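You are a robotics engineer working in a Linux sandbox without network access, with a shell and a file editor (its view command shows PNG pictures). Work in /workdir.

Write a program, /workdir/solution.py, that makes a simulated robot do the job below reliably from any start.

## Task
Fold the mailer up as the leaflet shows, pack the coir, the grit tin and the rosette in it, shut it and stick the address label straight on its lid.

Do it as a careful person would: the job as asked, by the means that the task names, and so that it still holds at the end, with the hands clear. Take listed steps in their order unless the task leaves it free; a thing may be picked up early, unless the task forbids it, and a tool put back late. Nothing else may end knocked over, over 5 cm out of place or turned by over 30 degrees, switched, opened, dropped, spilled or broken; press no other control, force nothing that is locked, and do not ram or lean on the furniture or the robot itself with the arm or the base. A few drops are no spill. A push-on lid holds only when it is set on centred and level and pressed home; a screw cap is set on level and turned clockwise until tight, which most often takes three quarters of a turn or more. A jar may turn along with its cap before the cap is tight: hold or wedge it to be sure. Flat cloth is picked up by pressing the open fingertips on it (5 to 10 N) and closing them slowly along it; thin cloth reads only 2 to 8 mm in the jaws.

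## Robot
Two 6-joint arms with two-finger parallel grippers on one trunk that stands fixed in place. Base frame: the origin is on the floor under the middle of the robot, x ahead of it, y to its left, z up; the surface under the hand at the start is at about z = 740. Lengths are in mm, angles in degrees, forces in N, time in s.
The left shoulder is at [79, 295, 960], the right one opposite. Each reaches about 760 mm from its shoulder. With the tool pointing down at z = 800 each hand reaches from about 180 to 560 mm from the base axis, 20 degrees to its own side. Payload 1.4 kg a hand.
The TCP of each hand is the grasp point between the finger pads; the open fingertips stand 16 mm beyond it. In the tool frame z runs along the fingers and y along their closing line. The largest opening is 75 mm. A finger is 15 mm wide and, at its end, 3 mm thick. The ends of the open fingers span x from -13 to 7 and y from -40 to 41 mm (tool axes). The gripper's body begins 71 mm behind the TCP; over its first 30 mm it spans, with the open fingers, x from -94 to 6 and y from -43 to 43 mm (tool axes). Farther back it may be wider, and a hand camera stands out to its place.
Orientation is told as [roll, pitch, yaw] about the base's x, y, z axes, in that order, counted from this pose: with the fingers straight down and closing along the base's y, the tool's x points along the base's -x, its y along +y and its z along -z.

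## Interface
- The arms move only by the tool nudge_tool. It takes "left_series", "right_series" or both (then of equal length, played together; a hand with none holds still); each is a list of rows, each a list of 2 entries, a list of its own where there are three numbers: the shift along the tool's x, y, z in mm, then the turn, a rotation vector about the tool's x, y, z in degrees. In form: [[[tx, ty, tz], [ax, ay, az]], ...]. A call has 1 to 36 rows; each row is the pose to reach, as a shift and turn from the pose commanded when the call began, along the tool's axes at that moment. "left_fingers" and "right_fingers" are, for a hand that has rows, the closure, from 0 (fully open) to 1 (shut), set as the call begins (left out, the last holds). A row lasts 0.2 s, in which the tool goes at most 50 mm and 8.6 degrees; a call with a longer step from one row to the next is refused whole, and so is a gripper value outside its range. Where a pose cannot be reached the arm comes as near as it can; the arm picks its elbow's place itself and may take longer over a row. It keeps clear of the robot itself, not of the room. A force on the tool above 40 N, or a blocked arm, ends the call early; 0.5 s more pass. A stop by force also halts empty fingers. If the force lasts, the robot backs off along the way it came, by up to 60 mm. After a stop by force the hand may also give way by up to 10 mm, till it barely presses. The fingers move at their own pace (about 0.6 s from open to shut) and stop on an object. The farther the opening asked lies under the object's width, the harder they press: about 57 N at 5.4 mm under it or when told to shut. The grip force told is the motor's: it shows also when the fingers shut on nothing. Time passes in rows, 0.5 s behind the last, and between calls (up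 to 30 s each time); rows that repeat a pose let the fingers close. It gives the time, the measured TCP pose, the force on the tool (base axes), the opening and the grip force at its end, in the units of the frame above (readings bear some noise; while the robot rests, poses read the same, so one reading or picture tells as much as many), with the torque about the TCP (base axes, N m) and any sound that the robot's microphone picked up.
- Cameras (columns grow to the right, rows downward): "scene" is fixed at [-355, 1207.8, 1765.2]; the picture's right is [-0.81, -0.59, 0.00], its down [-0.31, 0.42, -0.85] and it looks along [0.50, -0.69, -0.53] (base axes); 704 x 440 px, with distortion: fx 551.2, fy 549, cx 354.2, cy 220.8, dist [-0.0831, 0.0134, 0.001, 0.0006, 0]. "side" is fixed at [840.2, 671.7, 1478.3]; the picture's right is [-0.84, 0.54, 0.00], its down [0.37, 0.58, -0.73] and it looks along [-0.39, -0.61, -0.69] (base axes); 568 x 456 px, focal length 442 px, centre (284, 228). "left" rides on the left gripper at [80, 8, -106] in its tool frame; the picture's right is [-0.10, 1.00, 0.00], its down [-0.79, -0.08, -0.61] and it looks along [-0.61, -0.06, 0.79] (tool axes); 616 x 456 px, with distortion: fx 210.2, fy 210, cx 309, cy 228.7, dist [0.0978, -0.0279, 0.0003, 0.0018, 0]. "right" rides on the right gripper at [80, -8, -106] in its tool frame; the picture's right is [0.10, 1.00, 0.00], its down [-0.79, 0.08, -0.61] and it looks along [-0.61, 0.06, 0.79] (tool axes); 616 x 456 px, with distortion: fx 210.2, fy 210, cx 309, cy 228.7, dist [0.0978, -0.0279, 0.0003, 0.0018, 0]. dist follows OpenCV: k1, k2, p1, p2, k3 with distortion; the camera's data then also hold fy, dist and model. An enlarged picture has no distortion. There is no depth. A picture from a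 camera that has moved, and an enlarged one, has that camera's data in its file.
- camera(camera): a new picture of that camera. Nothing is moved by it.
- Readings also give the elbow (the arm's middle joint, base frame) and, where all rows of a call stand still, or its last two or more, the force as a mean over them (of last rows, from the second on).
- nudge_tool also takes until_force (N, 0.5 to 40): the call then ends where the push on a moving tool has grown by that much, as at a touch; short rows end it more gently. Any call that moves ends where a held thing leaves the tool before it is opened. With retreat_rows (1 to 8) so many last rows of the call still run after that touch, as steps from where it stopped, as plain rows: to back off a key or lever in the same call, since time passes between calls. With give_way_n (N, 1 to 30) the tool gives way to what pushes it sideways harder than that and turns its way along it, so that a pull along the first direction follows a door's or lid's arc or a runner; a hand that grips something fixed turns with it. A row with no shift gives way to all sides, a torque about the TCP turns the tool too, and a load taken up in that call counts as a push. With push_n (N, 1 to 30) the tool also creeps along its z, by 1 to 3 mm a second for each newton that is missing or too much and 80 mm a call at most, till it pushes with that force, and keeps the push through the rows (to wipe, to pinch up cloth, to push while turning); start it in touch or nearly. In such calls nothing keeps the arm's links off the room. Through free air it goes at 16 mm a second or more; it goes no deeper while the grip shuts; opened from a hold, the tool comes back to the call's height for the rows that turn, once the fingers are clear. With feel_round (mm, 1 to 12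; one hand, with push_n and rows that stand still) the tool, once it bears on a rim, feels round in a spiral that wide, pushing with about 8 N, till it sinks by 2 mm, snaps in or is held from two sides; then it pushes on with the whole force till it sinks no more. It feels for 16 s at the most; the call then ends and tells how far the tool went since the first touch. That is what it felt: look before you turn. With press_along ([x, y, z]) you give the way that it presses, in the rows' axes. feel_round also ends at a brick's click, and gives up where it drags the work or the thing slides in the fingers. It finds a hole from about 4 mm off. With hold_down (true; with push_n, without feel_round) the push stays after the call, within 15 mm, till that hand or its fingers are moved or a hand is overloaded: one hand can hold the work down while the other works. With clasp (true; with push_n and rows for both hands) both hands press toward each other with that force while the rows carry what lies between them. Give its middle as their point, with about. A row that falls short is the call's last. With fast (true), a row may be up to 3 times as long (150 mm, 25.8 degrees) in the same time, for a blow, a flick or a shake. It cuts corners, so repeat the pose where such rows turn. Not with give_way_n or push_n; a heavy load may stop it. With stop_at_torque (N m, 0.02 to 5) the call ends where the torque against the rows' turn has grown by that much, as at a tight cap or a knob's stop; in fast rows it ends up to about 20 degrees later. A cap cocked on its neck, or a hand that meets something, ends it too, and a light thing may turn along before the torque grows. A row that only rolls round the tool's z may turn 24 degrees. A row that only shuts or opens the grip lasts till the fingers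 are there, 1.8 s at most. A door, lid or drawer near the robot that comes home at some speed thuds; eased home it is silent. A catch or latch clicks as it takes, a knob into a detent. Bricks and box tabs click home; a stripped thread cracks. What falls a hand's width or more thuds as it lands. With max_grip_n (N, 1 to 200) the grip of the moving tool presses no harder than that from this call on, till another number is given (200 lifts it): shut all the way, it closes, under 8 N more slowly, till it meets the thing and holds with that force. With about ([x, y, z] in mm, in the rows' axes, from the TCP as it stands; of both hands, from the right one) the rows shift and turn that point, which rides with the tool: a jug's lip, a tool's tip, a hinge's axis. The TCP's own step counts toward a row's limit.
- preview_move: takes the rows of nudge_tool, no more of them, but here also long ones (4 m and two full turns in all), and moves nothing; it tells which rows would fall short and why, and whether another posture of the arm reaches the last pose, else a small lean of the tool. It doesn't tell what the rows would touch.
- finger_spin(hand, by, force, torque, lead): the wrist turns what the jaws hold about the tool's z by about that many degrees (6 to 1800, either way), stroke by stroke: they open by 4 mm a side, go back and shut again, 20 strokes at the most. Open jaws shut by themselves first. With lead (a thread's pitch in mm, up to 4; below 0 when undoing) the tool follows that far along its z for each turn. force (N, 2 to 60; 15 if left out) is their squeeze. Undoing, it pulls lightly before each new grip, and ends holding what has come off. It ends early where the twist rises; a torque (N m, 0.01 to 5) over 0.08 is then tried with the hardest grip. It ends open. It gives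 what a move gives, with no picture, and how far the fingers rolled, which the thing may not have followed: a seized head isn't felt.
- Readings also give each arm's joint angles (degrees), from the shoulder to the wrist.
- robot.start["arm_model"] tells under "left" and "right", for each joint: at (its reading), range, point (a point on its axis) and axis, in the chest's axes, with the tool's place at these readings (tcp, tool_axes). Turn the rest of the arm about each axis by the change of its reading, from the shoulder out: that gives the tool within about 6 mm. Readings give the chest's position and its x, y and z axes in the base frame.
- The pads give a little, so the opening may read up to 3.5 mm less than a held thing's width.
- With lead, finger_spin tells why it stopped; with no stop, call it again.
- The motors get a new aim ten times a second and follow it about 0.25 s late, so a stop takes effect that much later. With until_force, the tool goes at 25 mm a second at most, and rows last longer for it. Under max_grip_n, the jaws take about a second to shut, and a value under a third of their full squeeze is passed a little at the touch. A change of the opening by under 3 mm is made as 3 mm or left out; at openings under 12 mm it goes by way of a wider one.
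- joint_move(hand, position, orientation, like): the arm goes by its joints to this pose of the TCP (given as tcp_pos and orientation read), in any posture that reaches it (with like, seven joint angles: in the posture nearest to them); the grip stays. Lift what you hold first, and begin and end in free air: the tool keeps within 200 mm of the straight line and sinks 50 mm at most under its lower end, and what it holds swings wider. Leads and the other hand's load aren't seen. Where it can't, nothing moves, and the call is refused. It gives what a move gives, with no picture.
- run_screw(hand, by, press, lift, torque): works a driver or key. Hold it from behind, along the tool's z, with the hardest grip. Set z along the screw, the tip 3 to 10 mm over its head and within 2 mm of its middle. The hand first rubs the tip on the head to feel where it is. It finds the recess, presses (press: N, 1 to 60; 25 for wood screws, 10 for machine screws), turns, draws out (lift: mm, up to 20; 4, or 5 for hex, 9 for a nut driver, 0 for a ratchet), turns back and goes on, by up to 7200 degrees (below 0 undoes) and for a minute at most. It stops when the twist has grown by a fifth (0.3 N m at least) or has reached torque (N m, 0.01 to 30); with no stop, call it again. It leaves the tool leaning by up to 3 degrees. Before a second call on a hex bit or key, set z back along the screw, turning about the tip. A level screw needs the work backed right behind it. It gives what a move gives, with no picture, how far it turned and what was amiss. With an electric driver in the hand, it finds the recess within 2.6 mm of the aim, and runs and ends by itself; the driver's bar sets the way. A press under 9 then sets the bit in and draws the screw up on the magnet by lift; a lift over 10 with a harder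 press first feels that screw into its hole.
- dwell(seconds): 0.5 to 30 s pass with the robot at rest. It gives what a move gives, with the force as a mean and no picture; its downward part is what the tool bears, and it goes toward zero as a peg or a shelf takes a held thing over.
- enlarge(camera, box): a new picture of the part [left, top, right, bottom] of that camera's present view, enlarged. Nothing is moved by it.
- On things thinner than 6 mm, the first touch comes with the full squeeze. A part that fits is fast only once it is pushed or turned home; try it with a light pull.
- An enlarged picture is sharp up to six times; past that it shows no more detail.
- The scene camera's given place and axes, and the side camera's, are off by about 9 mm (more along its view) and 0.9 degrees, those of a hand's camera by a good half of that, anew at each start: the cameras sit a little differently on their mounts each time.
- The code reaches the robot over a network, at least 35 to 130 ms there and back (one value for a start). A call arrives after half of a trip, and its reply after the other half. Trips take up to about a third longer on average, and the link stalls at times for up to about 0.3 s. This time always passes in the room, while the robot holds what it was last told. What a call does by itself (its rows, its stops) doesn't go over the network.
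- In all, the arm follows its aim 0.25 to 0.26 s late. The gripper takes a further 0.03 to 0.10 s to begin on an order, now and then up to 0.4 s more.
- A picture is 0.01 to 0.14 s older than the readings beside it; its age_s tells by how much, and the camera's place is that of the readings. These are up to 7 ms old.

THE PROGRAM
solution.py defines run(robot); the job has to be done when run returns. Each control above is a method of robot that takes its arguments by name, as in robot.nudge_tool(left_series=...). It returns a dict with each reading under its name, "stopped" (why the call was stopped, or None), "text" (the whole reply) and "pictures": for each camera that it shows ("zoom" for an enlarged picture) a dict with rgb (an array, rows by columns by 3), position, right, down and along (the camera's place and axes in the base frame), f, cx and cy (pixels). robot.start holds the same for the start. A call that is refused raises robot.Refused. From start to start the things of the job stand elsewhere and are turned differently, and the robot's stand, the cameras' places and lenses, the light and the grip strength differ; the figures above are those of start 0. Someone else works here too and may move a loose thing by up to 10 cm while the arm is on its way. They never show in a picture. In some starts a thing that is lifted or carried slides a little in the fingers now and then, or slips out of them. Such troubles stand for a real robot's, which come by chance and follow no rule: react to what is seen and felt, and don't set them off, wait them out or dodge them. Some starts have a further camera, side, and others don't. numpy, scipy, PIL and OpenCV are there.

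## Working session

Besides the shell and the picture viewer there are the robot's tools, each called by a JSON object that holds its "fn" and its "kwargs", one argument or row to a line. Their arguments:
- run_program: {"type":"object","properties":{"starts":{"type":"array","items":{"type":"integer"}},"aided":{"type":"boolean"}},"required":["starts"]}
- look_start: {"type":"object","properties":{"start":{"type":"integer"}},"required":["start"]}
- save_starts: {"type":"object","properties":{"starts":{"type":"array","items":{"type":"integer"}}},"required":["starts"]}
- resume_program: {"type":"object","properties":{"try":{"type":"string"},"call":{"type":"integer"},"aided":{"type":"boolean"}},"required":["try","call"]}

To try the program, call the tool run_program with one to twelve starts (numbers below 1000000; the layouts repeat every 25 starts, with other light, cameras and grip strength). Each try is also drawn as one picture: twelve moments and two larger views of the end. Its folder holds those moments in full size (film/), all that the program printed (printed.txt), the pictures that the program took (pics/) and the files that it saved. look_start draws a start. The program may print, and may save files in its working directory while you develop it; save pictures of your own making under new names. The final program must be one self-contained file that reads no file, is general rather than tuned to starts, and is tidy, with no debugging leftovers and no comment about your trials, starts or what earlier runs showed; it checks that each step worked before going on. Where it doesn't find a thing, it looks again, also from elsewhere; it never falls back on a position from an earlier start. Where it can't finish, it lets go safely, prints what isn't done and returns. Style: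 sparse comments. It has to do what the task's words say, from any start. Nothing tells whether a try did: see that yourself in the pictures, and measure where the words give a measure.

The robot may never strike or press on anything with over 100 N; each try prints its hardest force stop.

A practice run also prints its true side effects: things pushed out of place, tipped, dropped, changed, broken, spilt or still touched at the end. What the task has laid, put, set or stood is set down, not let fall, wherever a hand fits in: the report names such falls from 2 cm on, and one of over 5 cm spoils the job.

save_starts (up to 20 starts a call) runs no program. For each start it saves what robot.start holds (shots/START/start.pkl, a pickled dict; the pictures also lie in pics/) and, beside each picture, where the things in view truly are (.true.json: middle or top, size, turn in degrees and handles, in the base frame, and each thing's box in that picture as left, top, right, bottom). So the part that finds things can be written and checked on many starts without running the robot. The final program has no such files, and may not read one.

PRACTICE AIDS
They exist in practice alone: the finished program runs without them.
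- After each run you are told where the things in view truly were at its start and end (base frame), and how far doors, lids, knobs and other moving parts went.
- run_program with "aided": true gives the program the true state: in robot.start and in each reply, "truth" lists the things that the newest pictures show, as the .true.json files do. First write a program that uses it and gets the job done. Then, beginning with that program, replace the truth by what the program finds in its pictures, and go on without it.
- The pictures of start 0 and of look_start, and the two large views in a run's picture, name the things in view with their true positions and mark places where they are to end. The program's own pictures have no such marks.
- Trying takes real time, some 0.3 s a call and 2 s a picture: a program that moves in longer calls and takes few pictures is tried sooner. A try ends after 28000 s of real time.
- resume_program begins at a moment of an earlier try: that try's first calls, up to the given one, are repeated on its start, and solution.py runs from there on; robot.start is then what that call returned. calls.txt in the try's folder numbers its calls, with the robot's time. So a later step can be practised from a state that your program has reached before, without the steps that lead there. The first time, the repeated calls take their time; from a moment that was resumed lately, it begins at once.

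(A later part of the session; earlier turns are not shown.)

```bash
cd /workdir && sed -n 1,420p job.py
```

```text
from eye import *
def clearance(B,M,points):
    "How far the things around stay from points that are given in the axes of M."
    P=points@M.R.T+M.o
    d=np.array([abs((P-F.o)@F.R)-size for F,size in B.things])
    return (norm(np.maximum(d,0),2)+np.minimum(d.max(2),0)).min(initial=25)
def spot(B,x,poses,turn=20,yaw=0,spare=5,slack=0):
    """The place near x and yaw where the mailer lies clear of the things around, and the hands reach their poses without meeting any.
    Its present place will do if that is worse by no more than slack."""
    now=B.place; card=(B.box.edges(now.o)[0]-now.o)@now.R; card=card[(card[:,2]<60)&(abs(card[:,1])>104)]
    hands=np.concatenate([HAND@T.T+p-ROOM.o for _,(p,T) in poses(ROOM)]); hands=hands[(hands[:,2]<88)&(abs(hands[:,1])>120)]
    def crowding(M):
        free=clearance(B,M,card)
        return -free+3*max(8-free,0)+.1*abs(M.o[1])+.7*abs(M.yaw-yaw)+.4*abs(M.o[0]-x)-slack*(M is now)
    places=[now]+[Frame(x+dx,y,a) for dx in (-45,-30,-15,0,15) if x+dx>=280 for y in range(-130,141,10) for a in range(-turn,turn+1,4)]; best=np.inf,None
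    for cost,M in sorted(zip(map(crowding,places),places),key=lambda c:c[0]):
        if cost>=best[0]: break
        cost+=2.5*max(0,12-clearance(B,M,hands))
        if cost>=best[0]: continue
        cost+=3*max(0,3-min(clearance(B,Frame(*(now.o+(M.o-now.o)*k)[:2],now.yaw+(M.yaw-now.yaw)*k),card) for k in (.3,.65)))
        cost+=4*max(0,spare-min(B.margin(h,pose) for h,pose in poses(M)))
        if cost<best[0]: best=cost,M
    best[1].cost=best[0]
    return best[1]
def drag(B,T,a,b,z=0,out=0):
    "Two fingertips press on the card and slide it to T."
    def P(F,h,up,pitch=None):
        A=rv((0,-(pitches[h] if pitch is None else pitch),0))@rv((-SG[h]*out,0,0))@DOWN
        return F.o+F.axes(h)@(a,b,z+up)-A@TIP,A
    pitches={h:max((0,10,20,30),key=lambda v:min(8,B.margin(h,P(B.place,h,90,v),P(T,h,70,v)))) for h in SG}
    for _ in range(3):
        B.travel({h:P(B.place,h,90) for h in SG},{L:0,R:0}); M=look(B,L)
        if norm(P(M,L,90)[0]-B.cmd[L][0])<25: break
    B.go({h:P(M,h,14) for h in SG},rest=1)
    for h in SG: B.feel(h)
    goal={h:B.pose(h)[0]+P(T,h,0)[0]-P(M,h,0)[0] for h in SG}
    for _ in range(3):
        d={h:(goal[h]-B.pose(h)[0])*(1,1,0) for h in SG}; far=max(map(norm,d.values())); n=int(far/12)+1
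        if far<5: break
        B.shift({h:[d[h]*min(1,i/n) for i in range(1,n+2)] for h in SG},push_n=6,along=-UP)
    for h in SG: B.level(h)
    B.shift({h:[UP*z for z in (4,15,40,70)] for h in SG}); B.sync(L,R); B.expect(T)
    B.travel({h:lookout(T,h) for h in SG}); look(B,L,15)
def holding(B,h): return 1<B.width(h)<14
def off(M,T): return norm(M.o-T.o)+3*abs(M.yaw-T.yaw)
def pry_pose(M,h,z,roll=0):
    return turned(M(h,(206,162,z),lean(-15.6,5.7),pad=(0,37.5,0)),M.o+M.axes(h)@(206,95,0),M.R[:,0]*SG[h]*roll)
def pry(B,h):
    "One fingertip pins the lid, the other bears on the wing's edge, and the hand rolls the wing up."
    P=lambda M,z: pry_pose(M,h,z)
    M=approach(B,h,lambda M:P(M,80),75); B.go({h:P(M,22)},rest=1); B.settle(h); B.go({h:P(M,10)}); B.feel(h)
    inward=-M.axes(h)[:,1]; axis=np.cross(UP,inward); half=vec(0,37.5*np.sign(B.cmd[h][1][:,1]@inward),0); p=B.pose(h)[0]
    B.shift({h:[inward*min(24,5*i) for i in range(1,8)]},push_n=3,along=-UP)
    B.shift({h:[-inward*(18-(B.pose(h)[0]-p)@inward)]*2},push_n=3,along=-UP)
    press=dict(push_n=21,along=-UP); B.shift({h:[0*UP]*5},**press)
    for _ in range(12):
        if vec(*B.last[h+'_moment'])@axis<-.0075*B.force(h)[2]: break
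        B.turn(h,axis,1.2,TIP-half,**press)
    B.jaws(h,0,6,max_grip_n=9,**press)
    held=B.width(h)>62
    if held: B.turn(h,axis,36,TIP+half,**press)
    B.jaws(h,75,max_grip_n=200); B.sync(h); B.shift({h:[(UP-inward*.4)*z for z in (4,8,12,25,40)]}); B.sync(h)
    return held
def wing_pose(M,h,wall,lid,wing,skew=0,r=69,out=0,z=0):
    "The hand on its wing. wall and lid are counted from the table, and skew turns the hand in the wing's plane."
    run=vec(cd(lid),0,sd(lid)); across=vec(0,cd(wing),0)+vec(-sd(lid),0,cd(lid))*sd(wing)
    return M(h,vec(64+69*cd(wall),93+out,1.5+69*sd(wall)+z)+r*run+56*across,across*cd(skew)+run*sd(skew),-run,vec(-3,0,-2))
def pinch_wing(B,h):
    "Slides a finger under the wing that has been pried up, and closes on it."
    M=approach(B,h,lambda M:wing_pose(M,h,0,0,35,out=45,z=75),46,**{h+'_wing':8}); inward=-M.axes(h)[:,1]
    P=lambda out,z=0: wing_pose(M,h,0,0,35,out=out,z=z); lacking=lambda: (P(0)[0]-B.pose(h)[0])@inward
    B.go({h:[P(32,30),P(32,8)]},{h:46},rest=1); B.settle(h); B.feel(h,4)
    for _ in range(3):
        B.sync(h); B.go({h:lifted(B.cmd[h],3.5)},rest=1); B.settle(h); B.shift({h:[inward*lacking()*min(1,i/5) for i in range(1,7)]})
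        if lacking()<6: break
    B.jaws(h,0,4); B.cmd[h]=P(0)[0]+B.cmd[h][0]-B.pose(h)[0],B.cmd[h][1]
def pin_pose(M,h,z): return M(h,(-32,35,z),lean(-18,10),0)
def wing_spot(B,h,slack=0):
    grips=[(0,0,35,0,69,32,8),(0,0,35,0,69,45,75),(12,12,33),(25,25,30),(45,45,26,3),(70,70,20,10),(46,46,18,16)]
    return spot(B,310,lambda M:[(h,pry_pose(M,h,12,44)),(OTHER[h],pin_pose(M,OTHER[h],0))]+[(h,wing_pose(M,h,*v)) for v in grips],slack=slack)
def crease_spot(B,h):
    o=OTHER[h]; grips=[(46,46,18,16),(144,144,-10,32,69,0,-10),(160,138,-10,32,66,0,-4),(158,102,4,26,66),(100,80,6,26,66,0,14)]
    return spot(B,405,lambda M:[(h,wing_pose(M,h,*v)) for v in grips]+[(o,crease_pose(M,o,22,50,56))],yaw=4*SG[h])
def crease_pose(M,h,a,b,z,ahead=7): return M(h,(a,b,z),lean(ahead,5),0)
def grip_wing(B,h):
    "Takes the wing where it stands in the air, unless the hand has it."
    for _ in range(3):
        if holding(B,h): return
        B.jaws(h,44); B.go({h:drawn(B.cmd[h],45)}); M=review(B,h,shift=15,back=20,lid=15,**{h+'_wing':10}); wall=B.box.A['back']; lid=wall+B.box.A['lid']
        pose=wing_pose(M,h,wall,lid,B.box.A[h+' wing'],np.interp(lid,(25,46,90),(3,16,26)),66)
        B.travel({h:drawn(pose,50)},{h:44}); B.go({h:pose},step=15,rest=1); B.settle(h); B.jaws(h,0)
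    need(holding(B,h),'the wing cannot be held')
def take_wing(B):
    "Gets a wing between one hand's fingers."
    B.first=h=B.first or min(SG,key=lambda h:wing_spot(B,h).cost+crease_spot(B,h).cost)
    if B.box.A['back']>14: return grip_wing(B,h)
    for _ in range(6):
        for _ in range(4):
            T=wing_spot(B,h,8)
            if off(B.place,T)<10: break
            drag(B,T,10,135)
        if not pry(B,h): continue
        B.expect(**{h+'_wing':12}); pinch_wing(B,h)
        if holding(B,h): return
        B.jaws(h,46); B.go({h:lifted(drawn(B.cmd[h],40),60)}); review(B,h,**{h+'_wing':8})
    raise Failed('the blank could not be lifted')
def raise_back(B):
    "Swings the back wall up by the wing while the other hand pins the base."
    h=B.first; o=OTHER[h]; M=B.place; wall=B.box.A['back']
    G=lambda angle,wing,skew=0,**k: wing_pose(M,h,angle,angle,wing,skew,**k)
    H=lambda z: pin_pose(M,o,z)
    B.travel({o:H(70)},{o:0})
    if wall<35:
        B.go({o:H(14)},rest=1); B.hold(o,22)
        B.go({h:[G(*v) for v in [(12,33),(25,30),(45,26,3),(70,20,10),(90,15,22),(70,16,20),(46,18,16)] if v[0]>wall]},step=12,rest=1); B.unhold(o,30*UP)
    wall=np.clip(wall,46,70); B.expect(back=wall-8); need(holding(B,h),'the wing slipped out')
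    M=crease_spot(B,h); B.go({h:G(wall,18,16),o:H(40)},step=15); B.go({o:H(14)},rest=1); B.hold(o,22)
    B.go({h:[G(70,16,22),G(90,10,30),G(104,0,32),G(106,0,32,z=-10)]},step=12,rest=1); B.unhold(o,M.axes(o)@(-12,10,25))
    B.go({o:[M(o,(-55,120,60),lean(-20,10),0),M(o,(-45,210,130),lean(-14,8),0)]})
    B.go({h:[G(125,-5,32,z=-10),G(144,-10,32,z=-10)],o:M(o,(40,220,130),lean(-3,5),0)},step=16,rest=1)
    B.expect(M,back=60,lid=0,**{h+'_wing':0}); need(holding(B,h),'the wing slipped out')
def crease_back(B):
    "Presses the back wall nearly flat, so that it springs back to upright."
    h=B.first; o=OTHER[h]; B.expect(back=137,lid=8,**{h+'_wing':-5}); M=look(B,o,12,free=False,back=10,lid=12,**{h+'_wing':8})
    out=(B.cmd[h][0]-wing_pose(M,h,144,144,-10,32)[0])@M.axes(h)[:,1]; B.expect(back=75,lid=0)
    print('out',out)  #D
    G=lambda wall,lid,wing=-10,force=0,z=0,skew=32: lead(h,wing_pose(M,h,wall,lid,wing,skew,66,out,z),force*M.R@(sd(lid),0,-cd(lid)))
    P=lambda *v: crease_pose(M,o,*v)
    B.go({o:[P(22,50,110,0),P(22,50,56)]},rest=1)
    for wall,force in ((142,3),(156,7),(167,6),(173,6),(178,5)):
        B.go({h:G(min(wall,160),138,z=-4),o:lead(o,P(64+57*cd(wall),50,2+60*sd(wall)),M.R@(-force,0,-2*force),TIP)},step=5,rest=1)
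    B.go({h:[G(158,120,-3,3),G(158,102,4,4,skew=26)]},step=8,rest=1)
    B.go({h:[G(155,124,-2,skew=26),G(138,122,0,skew=26)],o:[B.cmd[o],P(20,50,60)]},step=12); B.go({o:[P(40,70,110,0),P(90,230,130,0)]})
    B.go({h:[G(120,100,4,0,8,26),G(100,80,6,0,14,26)]},step=12,rest=1); B.expect(M,back=85,lid=-22,left_back_ear=-38,right_back_ear=-38,**{h+'_wing':2})
def wall_pose(M,h,angle,wall=None,depth=34,width=0):
    "The hand at an angle to the base, with the front wall's edge on the lower finger."
    wall=angle if wall is None else wall; up=vec(-cd(angle),0,sd(angle))
    return M(h,vec(-64-69.5*cd(wall),52,1.5+69.5*sd(wall))-depth*up+width/2*vec(sd(angle),0,cd(angle)),up*cd(24)+(0,sd(24),0),0)
def reared(M,angle):
    "The box tipped backward about the foot of its back wall."
    F=M.moved(); F.o,F.R=turned((M.o,M.R),M.o+64*M.R[:,0],M.R[:,1]*angle)
    return F
def rear_pose(M,h,angle,z=10): return wing_pose(M,h,80-angle,56-angle,5,26,66,z=z)
def front_poses(M,h):
    o=OTHER[h]; F=reared(M.moved(-10),12)
    return [(h,rear_pose(M,h,17)),(h,drawn(rear_pose(M,h,17),42)),(o,wall_pose(F,o,52,0,0,56)),(o,wall_pose(F,o,52)),(o,wall_pose(M.moved(10),o,91))]
def front_edge(B,h):
    "How high the front wall's edge stands over the table."
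    wall=B.box.A['front']
    return (B.box.o+B.box.R@(-64-69.5*cd(wall),52*SG[h],69.5*sd(wall)))[2]-TABLE
def take_front(B,h):
    "Gets a finger under the front wall's edge and closes on it."
    F=B.place; F.o,F.R=B.box.o,B.box.R; pitch=np.degrees(np.arcsin(-F.R[2,0])); angle=max(50,62-pitch); wall=min(angle,B.box.A['front'])
    P=lambda *v: wall_pose(F,h,angle,*v); depth=min(34,(front_edge(B,h)-12)/sd(angle+pitch))
    B.travel({h:lifted(P(wall,0,56),40)},{h:75}); B.settle(h); B.go({h:[P(wall,0,56),P(wall,depth,58)]},step=12,rest=1)
    for k,width in ((.25,45),(.55,24),(1,0)): B.insist({h:P(wall+(angle-wall)*k,34,width)},{h:width},rest=2)
    if not holding(B,h): B.jaws(h,75); B.leave(h,drawn(B.cmd[h],70))
    return holding(B,h)
def tip_back(B,h):
    "The box is tipped backward by the wing, so that the other hand can take the front wall."
    o=OTHER[h]; grip_wing(B,h); was=B.place; M=spot(B,380,lambda M:front_poses(M,h),32,12*SG[h]); half=Frame(*(was.o+M.o)[:2]/2,(was.yaw+M.yaw)/2); z=18
    print(M.o,M.yaw,M.cost)  #D
    B.go({h:[rear_pose(half,h,-20,14),rear_pose(M,h,-10,14),rear_pose(M,h,5,14),rear_pose(M,h,17,z)]},step=12,rest=1)
    F=reared(M.moved(12),10); B.box=Mailer(F.o,F.R,B.box.A); B.expect(back=76,lid=-28)
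    for attempt in range(4):
        need(holding(B,h),'the wing slipped out')
        B.travel({o:lifted(lookout(B.place,o),25)},{o:75}); look(B,o,18,5,front=2+4*attempt,back=6,lid=8,**{h+'_wing':7})
        print('edge',front_edge(B,o))  #D
        if front_edge(B,o)<36 and z<70: z+=min(36,52-front_edge(B,o)); B.go({h:rear_pose(M,h,17,z)},step=12,rest=1); B.box.o[2]+=12
        elif take_front(B,o): break
    B.jaws(h,36); B.go({h:drawn(B.cmd[h],42)},step=15); B.expect(B.place,back=86,lid=-23,**{h+'_wing':0})
def raise_front(B):
    "Stands the front wall up, and keeps hold of it."
    h=B.first; o=OTHER[h]
    if B.box.A['front']<15: tip_back(B,h)
    else: take_front(B,o)
    need(holding(B,o),'the front wall was missed'); M=B.place
    B.go({o:[lifted(wall_pose(M,o,76),12),wall_pose(M,o,91)]},step=10,turn=4,rest=1); B.expect(front=40); need(holding(B,o),'the front wall slipped out')
    B.expect(front=85); review(B,h,0,shift=15,front=7,back=6,lid=6,**{h+'_wing':8})
def tow(B,h,T):
    "Slides the box, held by a wall, to T."
    B.go({h:carried(B.cmd[h],B.place,T)},step=15,turn=4,rest=2); B.expect(T)
# For each angle of an ear: how far out and how high it is pushed, and the hand's heading and leans.
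BACK_EAR=vec((-46,50,26,265,4,46),(0,46,26,240,10,44),(30,42,29,220,2,45),(60,38,34,198,-24,40),(90,36,36,197,-34,22),(170,44,36,198,-37,20))
FRONT_EAR=vec((0,42,36,208,-8,8),(90,42,36,208,-12,15),(170,44,36,208,0,21))
def ear_pose(M,h,end,wall,angle,gap=4,force=0,beyond=0,up=0):
    "end is -1 for a front ear and 1 for a back ear."
    angles,*table=(BACK_EAR if end>0 else FRONT_EAR).T; r,z,cam,ahead,out=(np.interp(angle,angles,v) for v in table); r+=beyond
    n=vec(-end*cd(angle),-sd(angle),0); p=vec(end*(64+z*cd(wall)/sd(wall)-r*sd(angle)),100+r*cd(angle),z+up)-n*gap
    return lead(h,M(h,p,lean(ahead,out),cam,vec(4,0,16)),M.axes(h)@n*force)
def ear_poses(M,h):
    return [(h,ear_pose(M,h,end,88,*v)) for end,*v in ((1,-46,28,0,42),(1,-20),(1,0),(1,30),(1,60),(1,90),(1,176),(-1,0,24),(-1,176))]
def fold_ear(B,h,end,again):
    "Bends an ear far enough in to stay in; each further try takes it nearer its crease."
    wall='back' if end>0 else 'front'; ear=h+' '+wall+' ear'; start=-46 if end>0 and B.box.A[ear]<20 else 0; M=B.place
    P=lambda *v,**k: ear_pose(M,h,end,B.box.A[wall],*v,**k)
    behind=[M(h,(45,205,112),lean(-14,32),245),P(start,28,beyond=45,up=25),P(start,28,beyond=42),P(start,28,beyond=4)] if end>0 else [P(0,24,beyond=10,up=75),P(0,24,beyond=8)]
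    B.travel({h:behind[0]},{h:0}); B.go({h:behind[1:]},rest=1)
    B.go({h:[P(a,4,2,-5*again,-4*again) for a in (start,start/2,0,30,60,90,120,140,160)]+[P(176,4,5)]},step=8,rest=2)
    B.go({h:[P(140),P(110),P(100,up=25),P(100,up=70)]},step=15,rest=1)
    B.expect(**{ear:85}); look(B,h,12,front=4,back=3,lid=3,**{h+'_front_ear':35 if end<0 else 2,h+'_back_ear':45 if end>0 else 5})
def fold_ears(B,h):
    for end,ear in ((1,' back ear'),(-1,' front ear')):
        for again in range(3):
            if B.box.A[h+ear]>=80: break
            if end<0 and h==B.first and (again or B.box.A['front']>89.5): set_front(B,h,85.5,2.6)
            fold_ear(B,h,end,again)
        need(B.box.A[h+ear]>=62,'the '+h+ear+' does not stay in')
    B.travel({h:B.place(h,(-40,140,150),lean(-15,15),-130)})
def set_front(B,h,angle,within):
    "Turns the front wall with the other hand, which holds it. Past upright, its ears would jam on the table."
    o=OTHER[h]
    for _ in range(6):
        M=review(B,h,front=6,back=5,lid=4,**{h+'_front_ear':6,h+'_back_ear':6}); more=angle-B.box.A['front']
        if abs(more)<within: return M
        B.go({o:turned(B.cmd[o],M.o-64*M.R[:,0],M.R[:,1]*more)},rest=2); B.expect(front=angle)
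    need(abs(more)<4,'the front wall does not stand upright')
def stand_back(B,h):
    "Pushes the back wall upright by the wing."
    for _ in range(3):
        if B.box.A['back']>86: return
        M=B.place; lid=B.box.A['back']+B.box.A['lid']; P=lambda a,b: M(h,(64+a+66*cd(lid),b,70+66*sd(lid)),slant(40,0),(0,0,-1))
        B.travel({h:P(40,200)}); B.go({h:[P(45,125),P(-45,125),P(10,125),P(10,200)]},step=12); B.expect(back=89,lid=B.box.A['lid']+8); review(B,h,back=5,lid=6)
def side_pose(M,h,b,z,out=0,w=0,force=(0,0),finger=-1,ahead=-29,a=-12):
    "finger is -1 for the inner finger and 1 for the outer one."
    up=unit(vec(np.tan(np.radians(ahead)),sd(out),cd(out)))
    return lead(h,M(h,(a,b,z),up,pad=vec(0,finger*cd(out),-finger*sd(out))*(w/2+1e-3)),M.axes(h)@vec(0,*force),TIP)
def ears_grip(M,h,b,z,a=2): return side_pose(M,h,b,z,ahead=-34,a=a)
def hold_ears(B,h):
    "Pinches both ears where they meet, which keeps the front and back walls up."
    S=lambda M,*v: ears_grip(M,h,*v)
    M=approach(B,h,lambda M:S(M,130,110,-12),46,**{h+'_front_ear':5,h+'_back_ear':5})
    B.go({h:[S(M,106,90,-8),S(M,106,40),S(M,106,13)]},rest=1); B.settle(h)
    B.go({h:S(M,100,13)},{h:20},rest=1); B.settle(h); B.jaws(h,0)
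    need(B.width(h)>1,'the ears were missed'); B.expect(**{h+'_front_ear':90,h+'_back_ear':90})
def let_go(B,h,width,out=0):
    B.jaws(h,width); B.sync(h); p,T=B.cmd[h]; B.leave(h,(p+B.place.axes(h)@(0,out,105),T))
def raise_side(B,h,tilt=19):
    "The other hand tips the box, so that a finger gets under the side flap and stands it up."
    o=OTHER[h]; flat=B.cmd[o]; M=approach(B,h,lambda M:side_pose(M,h,235,165,30),0,tilt=2); S=lambda *a,**k: side_pose(M,h,*a,**k)
    def tipped(angle): return turned(flat,flat[0]+flat[1]@TIP,M.R@(SG[h]*angle,0,0))
    def P(angle,outer,out,r=60,gap=3,force=3):
        a=angle+outer; hinge=vec(-100+203*cd(angle),203*sd(angle))
        return S(*hinge+r*vec(cd(a),sd(a))+gap*vec(sd(a),-cd(a)),out,force=force*vec(-sd(a),cd(a)))
    B.go({h:S(262,180,35),o:tipped(tilt)},turn=3,rest=1)
    B.go({h:[S(270,135,50),S(260,82,58)]},rest=1); B.go({h:P(tilt,0,62,60,10,0)},step=12,rest=1)
    for v in [(tilt,20,56),(tilt*.6,40,52),(0,62,48),(0,88,45)]:
        B.go({h:P(*v),o:tipped(v[0])},step=8,turn=3,rest=1)
    B.go({h:S(110,105,42,0,(-3,0))},step=8,rest=1)
def roll(B,h):
    "Rolls the inner wall over the ears and squeezes it down."
    S=lambda *a: side_pose(B.place,h,*a); A=B.box.A; creased=A[h+' outer']>25 and A[h+' top']+A[h+' inner']>70
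    if A[h+' outer']<=25:
        raise_side(B,h); B.go({h:S(104,110,42,75,(-3,0))},{h:75},step=8,rest=1); B.go({h:S(72,102,45,75,(-3,-2))},step=8)
    else:
        approach(B,h,lambda M:side_pose(M,h,190,110,45,75,finger=1),75,tilt=2)
        B.go({h:[S(b,z,45,75,(force,0),1) for b,z,force in ((175,32,0),(128,42,-3),(105,50,-5))]},step=10,rest=1)
    if not creased: B.go({h:S(54,72,45,75,(0,-4))},step=8,rest=1)
    first=[(56,25,48,-5),(56,8,42,-4),(50,5,28,-2)] if creased else [(60,34,22,0),(52,18,17,0)]
    for w,out,z,force in first+[(46,0,15,0),(32,0,20,0),(18,0,28,0)]:
        B.insist({h:S(106,z,out,w,(force,0),1)},{h:w},rest=2)
def seat_pose(M,h,z,b=100): return side_pose(M,h,b,z,ahead=-43,a=32)
def stroke(B,h,force):
    "Squeezes the double wall shut and slides the fingers down it; gives how thick it was."
    S=lambda z: side_pose(B.place,h,100,z,ahead=-27,a=-8)
    B.go({h:S(37)},step=12,rest=1); B.settle(h,tries=1); B.jaws(h,0,6,max_grip_n=force); B.insist({h:S(8)},step=4,rest=1); width=B.width(h)
    B.sync(h); B.jaws(h,max(18,width+3),max_grip_n=200)
    return width
def palm(B,h,force,clicks):
    "Holds the double wall shut and presses on it with the palm."
    B.go({h:seat_pose(B.place,h,25)},step=12,rest=1); B.settle(h); B.jaws(h,0,6,max_grip_n=force)
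    if B.width(h)<14:
        B.go({h:seat_pose(B.place,h,13)},step=4,rest=1)
        for _ in range(2):
            if B.clicks<clicks: B.shift({h:[0*UP]*6},push_n=26,along=-UP)
    B.jaws(h,max(18,B.width(h)+3),max_grip_n=200); B.sync(h)
def seat(B,h,clicks):
    "Works the double wall till its tabs are heard to click into their slots; gives how thick it was."
    for firm,light in ((16,6),(10,9),(20,5),(7,12),(14,6),(18,9),(10,5)):
        width=stroke(B,h,firm)
        if B.clicks<clicks and 6<width<13: palm(B,h,light,clicks)
        if B.clicks>=clicks or not 6<width<26: break
    B.jaws(h,max(30,width+12)); B.leave(h,[lifted(B.cmd[h],35),side_pose(B.place,h,100,100)])
    return width
def side_grip(M,h,z): return side_pose(M,h,100,z,ahead=-30,a=0)
def hold_side(B,h):
    S=lambda M,z: side_grip(M,h,z)
    M=approach(B,h,lambda M:S(M,105),36,shift=5); B.go({h:S(M,85)},rest=1); B.settle(h); B.go({h:S(M,30)},rest=1); B.settle(h); B.jaws(h,0)
    need(B.width(h)>5,'the side wall was missed')
def side_poses(M,h): return [(h,side_pose(M,h,*v)) for v in ((235,165,30),(262,80,58),(160,57,62),(54,72,45,75),(100,92))]+[(h,seat_pose(M,h,14))]
def anchor(B,h,T):
    "Tows the box to T and presses it on the table there."
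    for _ in range(3):
        if h in B.pressed: B.unhold(h,0*UP); B.feel(h,4)
        tow(B,h,T); B.hold(h,18)
        if off(review(B,OTHER[h],shift=12,front=4,back=4,lid=4),T)<22: return
def first_ears(B):
    h=B.first; o=OTHER[h]; grips=lambda M:[ears_grip(M,h,*v) for v in ((100,13),(106,40),(106,90,-8))]
    T=spot(B,385,lambda M:ear_poses(M,h)+[(h,pose) for pose in grips(M.moved(-12))]+[(o,wall_pose(M,o,85))])
    anchor(B,o,T); set_front(B,h,85.5,2.6); fold_ears(B,h)
    if B.margin(h,*grips(B.place))<2: anchor(B,o,T)
    set_front(B,h,88,1.7); stand_back(B,h); hold_ears(B,h); B.unhold(o,0*UP); let_go(B,o,30,35)
def second_ears(B):
    h=B.first; o=OTHER[h]; review(B,o,0,front=12,back=8); need(min(B.box.A['front'],B.box.A['back'])>78,'the ears do not hold the walls up')
    tow(B,h,spot(B,385,lambda M:ear_poses(M,o)+side_poses(M,o)+[(h,ears_grip(M,h,100,13))])); review(B,o); fold_ears(B,o)
def lock_side(B,h):
    clicks=B.clicks+2
    for _ in range(3):
        roll(B,h)
        if B.sabotage(h): B.jaws(h,30); B.leave(h,[lifted(B.cmd[h],35),side_pose(B.place,h,100,100)]); B.expect(**{h+'_outer':52,h+'_top':55,h+'_inner':57}); review(B,h,tilt=2,**{h+'_outer':16,h+'_top':6,h+'_inner':12}); continue  #D
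        width=seat(B,h,clicks)
        if B.clicks>=clicks: return B.expect(B.place,**{h+'_outer':90,h+'_top':88,h+'_inner':92})
        outer,top,inner=(52,55,57) if width>6 else (0,5,20)
        B.expect(**{h+'_outer':outer,h+'_top':top,h+'_inner':inner}); review(B,h,tilt=2,**{h+'_outer':16,h+'_top':6,h+'_inner':12})
    raise Failed('the '+h+' wall does not lock')
def first_side(B): lock_side(B,OTHER[B.first])
PACKING=Frame(404,10,0)
def second_side(B):
    h=B.first; o=OTHER[h]; hold_side(B,o)
    if holding(B,h): let_go(B,h,40); B.expect(**{h+'_front_ear':84,h+'_back_ear':80})
    review(B,h,0,**{h+'_front_ear':8,h+'_back_ear':8})
    tow(B,o,spot(B,385,lambda M:side_poses(M,h)+[(o,side_grip(M,o,30))])); lock_side(B,h)
def to_packing(B):
    h=B.first; o=OTHER[h]; B.travel({h:lookout(B.place,h)})
    if not holding(B,o): hold_side(B,o)
    B.travel({h:lookout(PACKING,h)}); tow(B,o,PACKING); let_go(B,o,40); review(B,o)
# For each of the goods: its widths, where along the box it lands and where it is slid to, and the hand's lean.
GOODS={'coir':((44,64),-54,-54,20),'grit tin':((51,),16,6,14),'rosette':((43,),64,60,8)}
def grasp(place,side,tilt):
    "A hand that closes across side and leans toward it, with its pads about place."
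    T=axes(-UP*cd(tilt)-side*sd(tilt),side)
    return place-T@vec(3,0,16)-side*12*sd(tilt)/cd(tilt),T
def best_grasp(B,name,F):
    "The heading, lean and width with which a thing is best taken."
    widths,_,_,least=GOODS[name]; turns=[(F.yaw+90*k,widths[k%2]) for k in range(4)] if name=='coir' else [(turn,widths[0]) for turn in range(0,360,15)]
    def worth(g):
        poses=[grasp(F.o+UP*z,g[0],g[1]) for z in (10,80)]; reach=B.margin(L,*poses)
        lid=min(norm(np.maximum(abs((HAND@T.T+p-B.place.o)@B.place.R-(85,0,150))-(25,154,70),0),1).min() for p,T in poses)
        return min(reach,8)+reach/50+g[0][1]/4-(g[1]-least)/3-(g[2]-widths[0])/2+min(lid,25)/6
    return max(((rv(UP*turn)[:,0],least+more,width) for turn,width in turns for more in range(0,25,6)),key=worth)
def fetch(B,name):
    "Takes one of the goods off the board; gives the hand's lean and how high it holds the thing."
    side,tilt,width=best_grasp(B,name,B.seen[name]); opening=min(75,width+24)
    F=close_in(B,L,name,lambda F:grasp(F.o+UP*80,*best_grasp(B,name,F)[:2]),opening)
    side,tilt,width=min((best_grasp(B,name,F),(side,tilt,width)),key=lambda g:(name!='coir')*-g[0]@B.cmd[L][1][:,0]); G=lambda z: grasp(F.o+UP*z,side,tilt)
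    B.go({L:G(45)},{L:min(75,width+24)},rest=1); B.settle(L); B.go({L:G(16)},step=12,rest=1); B.settle(L,tries=1); B.feel(L,4); foot=B.tip(L)[2]-TABLE
    need(foot<20,'a finger landed on the '+name)
    B.go({L:G(foot+4)},rest=1); B.jaws(L,0,6,max_grip_n=12); need(abs(B.width(L)-width)<8,'the '+name+' was missed')
    need(B.go({L:[G(foot+20),G(75)]},step=15),'the '+name+' slipped')
    return tilt,foot+4-(FOOT[name] if foot>6 else 0)
def aside(B):
    "Takes the left hand to where its ways to the goods and to the box are both clear of the lid."
    B.travel({L:grasp(B.place.o+B.place.R@(-20,270,110),B.place.R[:,1],14)},step=25)
def put(B,name,tilt,grip):
    _,land,b,least=GOODS[name]; askew=max(0,tilt-least-6); tilt-=askew; low=3+grip+20*sd(askew); P=lambda M,b,z: grasp(M.o+M.R@(0,b,z),M.R[:,1],tilt)
    aside(B); M=approach(B,L,lambda M:P(M,land,105)); B.settle(L)
    for dodge in (0,-6,6,-12):
        need(B.width(L)>30,'the '+name+' slipped'); B.go({L:[P(M,land+dodge,30),P(M,land+dodge,low+2)]},step=12,rest=1); high=B.tip(L)[2]-TABLE-low
        if high<8: break
        B.go({L:P(M,land+dodge,low+high+22)},rest=1)
    need(high<20,'the '+name+' did not go in'); B.go({L:P(M,b+dodge,low)},step=12,rest=1)
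    B.jaws(L,min(75,B.width(L)+8),max_grip_n=200); B.go({L:[P(M,b+dodge+10*sd(tilt),25),P(M,b+30*sd(tilt),115)]},step=20)
def unpacked(B):
    "The goods whose colour is not seen at their place in the box."
    M=approach(B,L,lambda M:M(L,(-15,20,135),lean(-15,5)),0); cam=B.shot(L).view(B.err)
    for name in GOODS: B.judge_thing(name,spy(cam,name,3,M,90),cam)  #D
    def there(name,blob):
        X=((cam.on(blob,TABLE+24)-M.o)@M.R)[:,:2]; a,b=X.mean(0)
        return abs(a)<55 and abs(b-GOODS[name][2])<35 and 400<cv2.contourArea(cv2.convexHull(X.astype(np.float32)))<6000
    return [name for name in GOODS if not any(there(name,blob) for blob in blobs(cam,name))]
def astray(B,name):
    "Whether a thing that is not seen at its place in the box has still to be packed."
    try: scout(B,L,name)
    except Failed: return name not in B.packed
    return (abs(B.place.local(L,B.seen[name].o)[:2])>(64,100)).any()
def pack(B):
    left=list(GOODS)
    for _ in range(5):
        try:
            # A hand that has to lean far needs the board cleared first.
            for name in sorted(left,key=lambda name:best_grasp(B,name,B.seen[name])[1]>33):
                aside(B); put(B,name,*fetch(B,name)); B.packed.add(name)
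        except Failed as trouble:
            print(trouble)  #D
            B.jaws(L,min(75,B.width(L)+12),max_grip_n=200); B.go({L:lifted(B.cmd[L],max(0,860-B.cmd[L][0][2]))}); aside(B)
        left=[name for name in unpacked(B) if astray(B,name)]
        if not left: return
    raise Failed('not packed: '+', '.join(left))
def lid_angle(B): return B.box.A['back']+B.box.A['lid']-90
def on_lid(lid,u,v=0):
    "A point u along the lid from its hinge and v off its inner face; lid is counted from upright."
    return vec(64-u*sd(lid)-v*cd(lid),0,70+u*cd(lid)-v*sd(lid))
def hold_front(B,h,b,out):
    P=lambda M,z,a=-63: M(h,(a,b,z),lean(0,out),0)
    M=approach(B,h,lambda M:P(M,120,-80),30); B.go({h:[P(M,85),P(M,45)]},rest=1); B.settle(h); B.jaws(h,0)
    need(B.width(h)>1,'the front wall was missed')
def leave_front(B,h):
    B.jaws(h,30); B.sync(h); B.shift({h:[B.place.axes(h)@(-z/8,z/3,z) for z in (10,30,50,80,110)]}); B.travel({h:lookout(B.place,h)})
def turn_wing(B,h):
    "Pinches a wing and turns it forward."
    M=B.place; lid=lid_angle(B); wing=max(B.box.A[h+' wing'],-lid/2); P=lambda lid,wing: wing_pose(M,h,90,90+lid,wing,38,72)
    B.travel({h:drawn(P(lid,wing),60)},{h:44}); B.go({h:P(lid,wing)},rest=1); B.jaws(h,0)
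    if B.width(h)>1: B.go({h:[P(lid+(8-lid)*k,wing+(104-wing)*k) for k in (.25,.5,.75,1)]+[P(4,80),P(0,56)]},step=12,rest=1)
    B.jaws(h,30); B.leave(h,drawn(B.cmd[h],55))
    B.expect(lid=lid/2+90-B.box.A['back'],**{h+'_wing':45}); review(B,h,0,shift=12,lid=8,**{h+'_wing':22})
def squeeze_wing(B,h):
    "The front finger pushes a wing inward, and the jaws press it onto the lid."
    M=B.place; lid=lid_angle(B); run=on_lid(lid,1)-on_lid(lid,0)
    def P(b,ahead,width,force=0):
        pose=M(h,on_lid(lid,64,ahead-width/2)+(0,b,0),run*sd(24)+(0,cd(24),0),-run)
        return lead(h,pose,M.axes(h)@(0,-force,0),TIP)
    B.travel({h:drawn(P(150,36,60),45)},{h:60}); B.go({h:P(150,36,60)},rest=1); B.settle(h); B.go({h:[P(75,34,60,2),P(54,26,60,2)]},step=10,rest=1)
    for b,ahead,width in ((49,22,42),(48,19,29),(48,15,19)): B.insist({h:P(b,ahead,width,1)},{h:width},rest=2)
    B.insist({h:P(56,28,46)},{h:46}); B.leave(h,[P(105,32,46),drawn(P(130,32,46),50)])
    B.expect(**{h+'_wing':85}); review(B,h,0,shift=12,lid=8,**{h+'_wing':22})
def fold_wing(B,h):
    review(B,h,0,lid=8,**{h+'_wing':8})
    for _ in range(5):
        if B.box.A[h+' wing']<40: turn_wing(B,h)
        elif B.box.A[h+' wing']<78: squeeze_wing(B,h)
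```

```bash
cd /workdir && sed -n 420,560p job.py
```

```text
        elif B.box.A[h+' wing']<78: squeeze_wing(B,h)
    need(B.box.A[h+' wing']>70,'the '+h+' wing does not stay in')
def fold_flaps(B):
    B.travel({L:lookout(B.place,L)})
    if B.box.A['left wing']<70: hold_front(B,R,66,23); fold_wing(B,L); leave_front(B,R)
    if B.box.A['right wing']>=70 and B.box.A['tuck']>30: return
    hold_front(B,L,52,42); fold_wing(B,R)
    for _ in range(3):
        if B.box.A['tuck']<35: fold_tuck(B,R)
    leave_front(B,L); need(B.box.A['tuck']>30,'the tuck flap does not stay in')
def way(angle): return vec(-sd(angle),0,cd(angle))
def tuck_pose(M,h,lid,angle):
    "The hand on the tuck flap, whose angle is counted from upright."
    out=np.interp(angle,[20,70],[38,28])
    return M(h,on_lid(lid,125)+30*way(angle)+(0,35,0),way(max(angle,3))*cd(out)+(0,sd(out),0),0)
def fold_tuck(B,h):
    M=review(B,h,56,lid=8,tuck=8); lid=lid_angle(B); now=lid+B.box.A['tuck']; P=lambda *v: tuck_pose(M,h,*v)
    B.travel({h:drawn(P(lid,now),70)}); B.go({h:P(lid,now)},rest=1); B.jaws(h,0)
    if B.width(h)>1: B.go({h:[P(-5,max(now,25)),P(-8,50),P(-12,76),P(-30,80),P(-10,62),P(-5,48)]},step=12,turn=5,rest=1)
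    B.jaws(h,30); B.leave(h,drawn(B.cmd[h],70),rest=1); B.expect(lid=-10,tuck=50); review(B,h,shift=12,lid=8,tuck=22)
def shut_pose(M,h,lid,tuck,width,tilt,force=0,gap=2):
    "The near fingertip on the tuck flap."
    pose=M(h,on_lid(lid,125)+45*way(lid+tuck)-gap*way(lid+tuck+90)+(0,10,0),lean(-tilt,8),0,pad=way(tilt+90)*width/2)
    return lead(h,pose,M.R@way(lid+tuck+90)*force,TIP)
def shut(B,h):
    "One hand tips the lid forward and pinches the tuck flap in; the other presses the lid home."
    o=OTHER[h]; M=review(B,h,lid=6,tuck=8); lid=lid_angle(B); tuck=B.box.A['tuck']; P=lambda *v: shut_pose(M,h,*v)
    need(lid<35,'the lid is stuck half shut'); start=P(lid,tuck,75,28,0,18)
    B.travel({h:drawn(start,35)},{h:75}); B.go({h:start},rest=1); B.settle(h)
    B.go({h:[P(lid+4,tuck,75,26),P(max(20,lid+6),tuck+8,75,20,1),P(max(22,lid+6),80,75,17,2)]},step=8,rest=1)
    for v in [(14,92,64,12,2),(8,106,54,7,2),(8,120,43,3,1.5),(14,132,37,0,1),(22,140,34,0)]: B.insist({h:P(*v)},{h:v[2]},step=8,rest=1)
    B.expect(lid=112-B.box.A['back'],tuck=135); M=glance(B,h,10,lid=6,tuck=12)
    for lid,tilt in ((34,12),(46,24),(56,33),(64,40),(72,47)): B.insist({h:P(lid,140,34,tilt)},step=8,rest=1)
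    B.expect(lid=160-B.box.A['back']); M=glance(B,h,10,lid=6,tuck=12)
    Q=lambda lid,gap: M(o,on_lid(lid,55,-gap)+(0,45,0),lean(-3,25),0)
    B.travel({o:Q(72,70)},{o:0}); B.go({o:Q(72,2)},step=10,rest=1); B.insist({h:drawn(B.cmd[h],55)},step=8,rest=1)
    B.go({o:[Q(lid,-3) for lid in (80,86,92)]},step=5,rest=1); B.hold(o,15)
    B.go({h:lifted(carried(B.cmd[h],M,M.moved(0,SG[h]*60)),25)}); B.travel({h:lookout(M,h)}); B.unhold(o,70*UP)
    B.expect(lid=85,tuck=90,left_wing=90,right_wing=90); review(B,o,shift=15,lid=14,tuck=8)
def shut_box(B):
    if lid_angle(B)<82: shut(B,L)
    need(lid_angle(B)>82,'the lid does not stay shut'); B.expect(lid=180-B.box.A['back'],tuck=88)
def label_pose(F,slew,tilt,z,back=0,a=0,roll=0):
    "The right hand on the outer front corner of the label, which is bent up by tilt; z is the height of the bend."
    end=way(90-tilt); up=end*cd(slew)+(0,sd(slew),0); bend=vec(a-15.3,39,z)
    pose=F(R,bend+end*16+up*back,up,np.cross(way(-tilt),up))
    return turned(pose,F.o+F.axes(R)@(bend*(1,.45,1)),-roll*F.R[:,0])
PEEL=[(26,71,28),(22,71),(22,90,0,0,8),(24,150)]
def slews(B,F):
    "The angles by which the hand may slew outward at the feeder, the best first."
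    return sorted(range(-30,46,5),key=lambda slew:abs(slew)/8-min(10,B.margin(R,*[label_pose(F,slew,*v) for v in PEEL])))
def stick_pose(M,slew,z,back=0):
    return label_pose(M,slew,24,70+z,back,61.3-np.sqrt(61.3**2-min(z,30)**2),-8*min(1,z/30))
def press_pose(M,a,b,z): return M(L,(a,b,70+z),lean(5,20),0)
def watch_pose(M): return M(L,(50,105,175),lean(0,15))
def turn_box(B):
    "Turns the shut box so that the hand with the label can reach its lid."
    slew=slews(B,B.seen['label'])[0]
    poses=lambda M:[(R,stick_pose(M.moved(turn=turn),slew,*v)) for v in ((70,),(2,),(2,40)) for turn in (-8,0)]+[(L,press_pose(M,32,-33,10)),(L,watch_pose(M))]
    for _ in range(4):
        T=spot(B,410,poses,52,slack=20)
        print(slew,T.o,T.yaw,T.cost)  #D
        if off(B.place,T)<10: break
        drag(B,T,0,75,70,14)
def feeder_view(F): return F(R,(-45,0,165),lean(-10,0))
def peel(B):
    "Pinches a corner of the label that stands over the feeder, and peels it up from there."
    park(B,L,R); F=close_in(B,R,'label',feeder_view,36); ranked=slews(B,F)
    slew=next((v for v in ranked if all(B.reaches(R,label_pose(F,v,*pose)) for pose in PEEL)),ranked[0]); P=lambda *v,**k: label_pose(F,slew,*v,**k); B.grip=slew
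    print(slew)  #D
    B.travel({R:P(35,110,30)},{R:36}); B.travel({R:P(*PEEL[0])}); B.settle(R); B.go({R:P(22,71)},step=10,rest=1); B.settle(R)
    B.go({R:P(22,75)},{R:14},rest=2); B.jaws(R,0,4); pinched=B.tip(R)[2]
    for z,roll in ((79,2),(83,4),(86,6),(88,8),(90,10),(92,12)):
        B.go({R:P(22,z,roll=roll)},step=10,rest=2)
        if B.tip(R)[2]>pinched+7: break
    for z in (96,104): B.go({R:P(22,z)},step=10,rest=2); need(B.force(R)[2]>-14,'the label does not come off')
    B.go({R:P(*PEEL[3])},step=12,turn=2)
def held_label(B,slew):
    "How far the label has shifted and turned in the fingers, or None if it is not seen there."
    (p,T),(p0,T0)=B.pose(R),label_pose(ROOM,slew,0,0); Q=T@T0.T
    return slip(B.shot(L).view(B.err),p+Q@(ROOM.o+(-15.3,-39,0)-p0),Q)
def dab(B,M,*spots):
    for a,b in spots:
        B.go({L:[press_pose(M,a,b,24),press_pose(M,a,b,9)]},rest=1); B.feel(L,12); B.shift({L:[UP*z for z in (5,15,30,30)]}); B.sync(L)
def stick(B):
    "Lays the label's far end on the lid, pins it and draws the fingers off the near end."
    slew=B.grip; M=review(B,L,0)
    def bring(): B.travel({R:stick_pose(M,slew,80)},step=20); B.go({R:stick_pose(M,slew,62)},rest=1); B.settle(R)
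    bring(); B.travel({L:watch_pose(M)}); found=held_label(B,slew)
    print('slip',found)  #D
    if found is None:
        F=B.seen['label']; B.travel({R:lifted(B.cmd[R],40),L:lookout(M,L)}); B.travel({R:lifted(feeder_view(F),20)},step=20)
        need(spy(B.shot(R).view(B.err),'label',FOOT['label'],F) is None,'the label stayed on the feeder')
        bring(); B.travel({L:watch_pose(M)}); found=np.zeros(3)
    P=lambda *v: stick_pose(M.moved(*-found[:2]),slew-found[2],*v)
    B.go({R:P(55)},rest=1); B.settle(R); B.go({R:[P(z) for z in (44,36,28,20,11,2)]},step=3,rest=2)
    B.travel({L:press_pose(M,32,0,50)}); dab(B,M,(32,0),(32,-33)); B.go({L:[press_pose(M,8,-33,18),press_pose(M,8,-33,8)]},rest=1); B.hold(L,15)
    B.jaws(R,12); B.go({R:P(2,40)},step=5,rest=1); B.unhold(L,25*UP); B.go({R:P(65,50)}); B.travel({R:lookout(M,R)})
def press(B):
    B.travel({L:press_pose(B.place,0,0,50)},{L:0}); M=B.place; dab(B,M,(0,0),(32,33),(0,33),(-30,33),(-30,-33),(-30,0))
    B.go({L:press_pose(M,-30,0,60)}); M=review(B,L,lid=3); need(lid_angle(B)>82,'the lid has come open')
    F=spy(B.shot(L).view(B.err),'label',70,M,60)
    print('label',F and (M.local(L,F.o),F.yaw-M.yaw))  #D
    need(F and abs((F.yaw-M.yaw+90)%180-90)<8,'the label is not seen straight on the lid')
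def prepare(B):
    B.box=survey(B)
    B.set_gauge(B.box)  #D
    scout(B,L,*GOODS); scout(B,R,'label'); B.things=obstacles(B)
def release(B):
    "Lets go with both hands and takes them clear."
    B.pressed.clear()
    for h in SG:
        if B.width(h)>1: B.jaws(h,min(75,B.width(h)+28),max_grip_n=200)
        B.sync(h); back=drawn(B.cmd[h],45*cd(np.degrees(np.arcsin(-B.cmd[h][1][2,2]))))
        B.go({h:[back,lifted(back,max(20,905-back[0][2]))]},step=15); B.sync(h)
def take_stock(B):
    "Looks at a mailer that has been let go of, whose loose parts have sprung back."
    A=B.box.A; B.expect(B.place); loose=dict(back=15,lid=12,left_wing=15,right_wing=15,tuck=12)
    if A['front']>15 and max(A['left inner'],A['right inner'])<80: A['front']=45; loose.update(front=20,left_front_ear=15,right_front_ear=15)
    for h in (OTHER[B.first],B.first): review(B,h,0,shift=18,**loose)
STEPS={'finding the things':[prepare],
 'raising the back wall':[take_wing,raise_back,crease_back],
 'the front wall, the ears and the first side wall':[raise_front,first_ears,second_ears,first_side],
 'the second side wall':[second_side],
 'setting the box down':[to_packing],
 'packing':[pack],
 'shutting the box':[fold_flaps,shut_box],
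 'sticking the label on':[turn_box,peel,stick],
 'pressing the label down':[press]}
def run(robot):
    B=Bot(robot); todo=list(STEPS); failures=0
    while todo and failures<3:
        try:
            if failures and B.first: take_stock(B)
            for stage in STEPS[todo[0]]: stage(B)
            todo.pop(0); failures=0
        except Exception as trouble:
            print(todo[0]+':',trouble); failures+=1; release(B)
    if todo: print('not done:','; '.join(todo))
```

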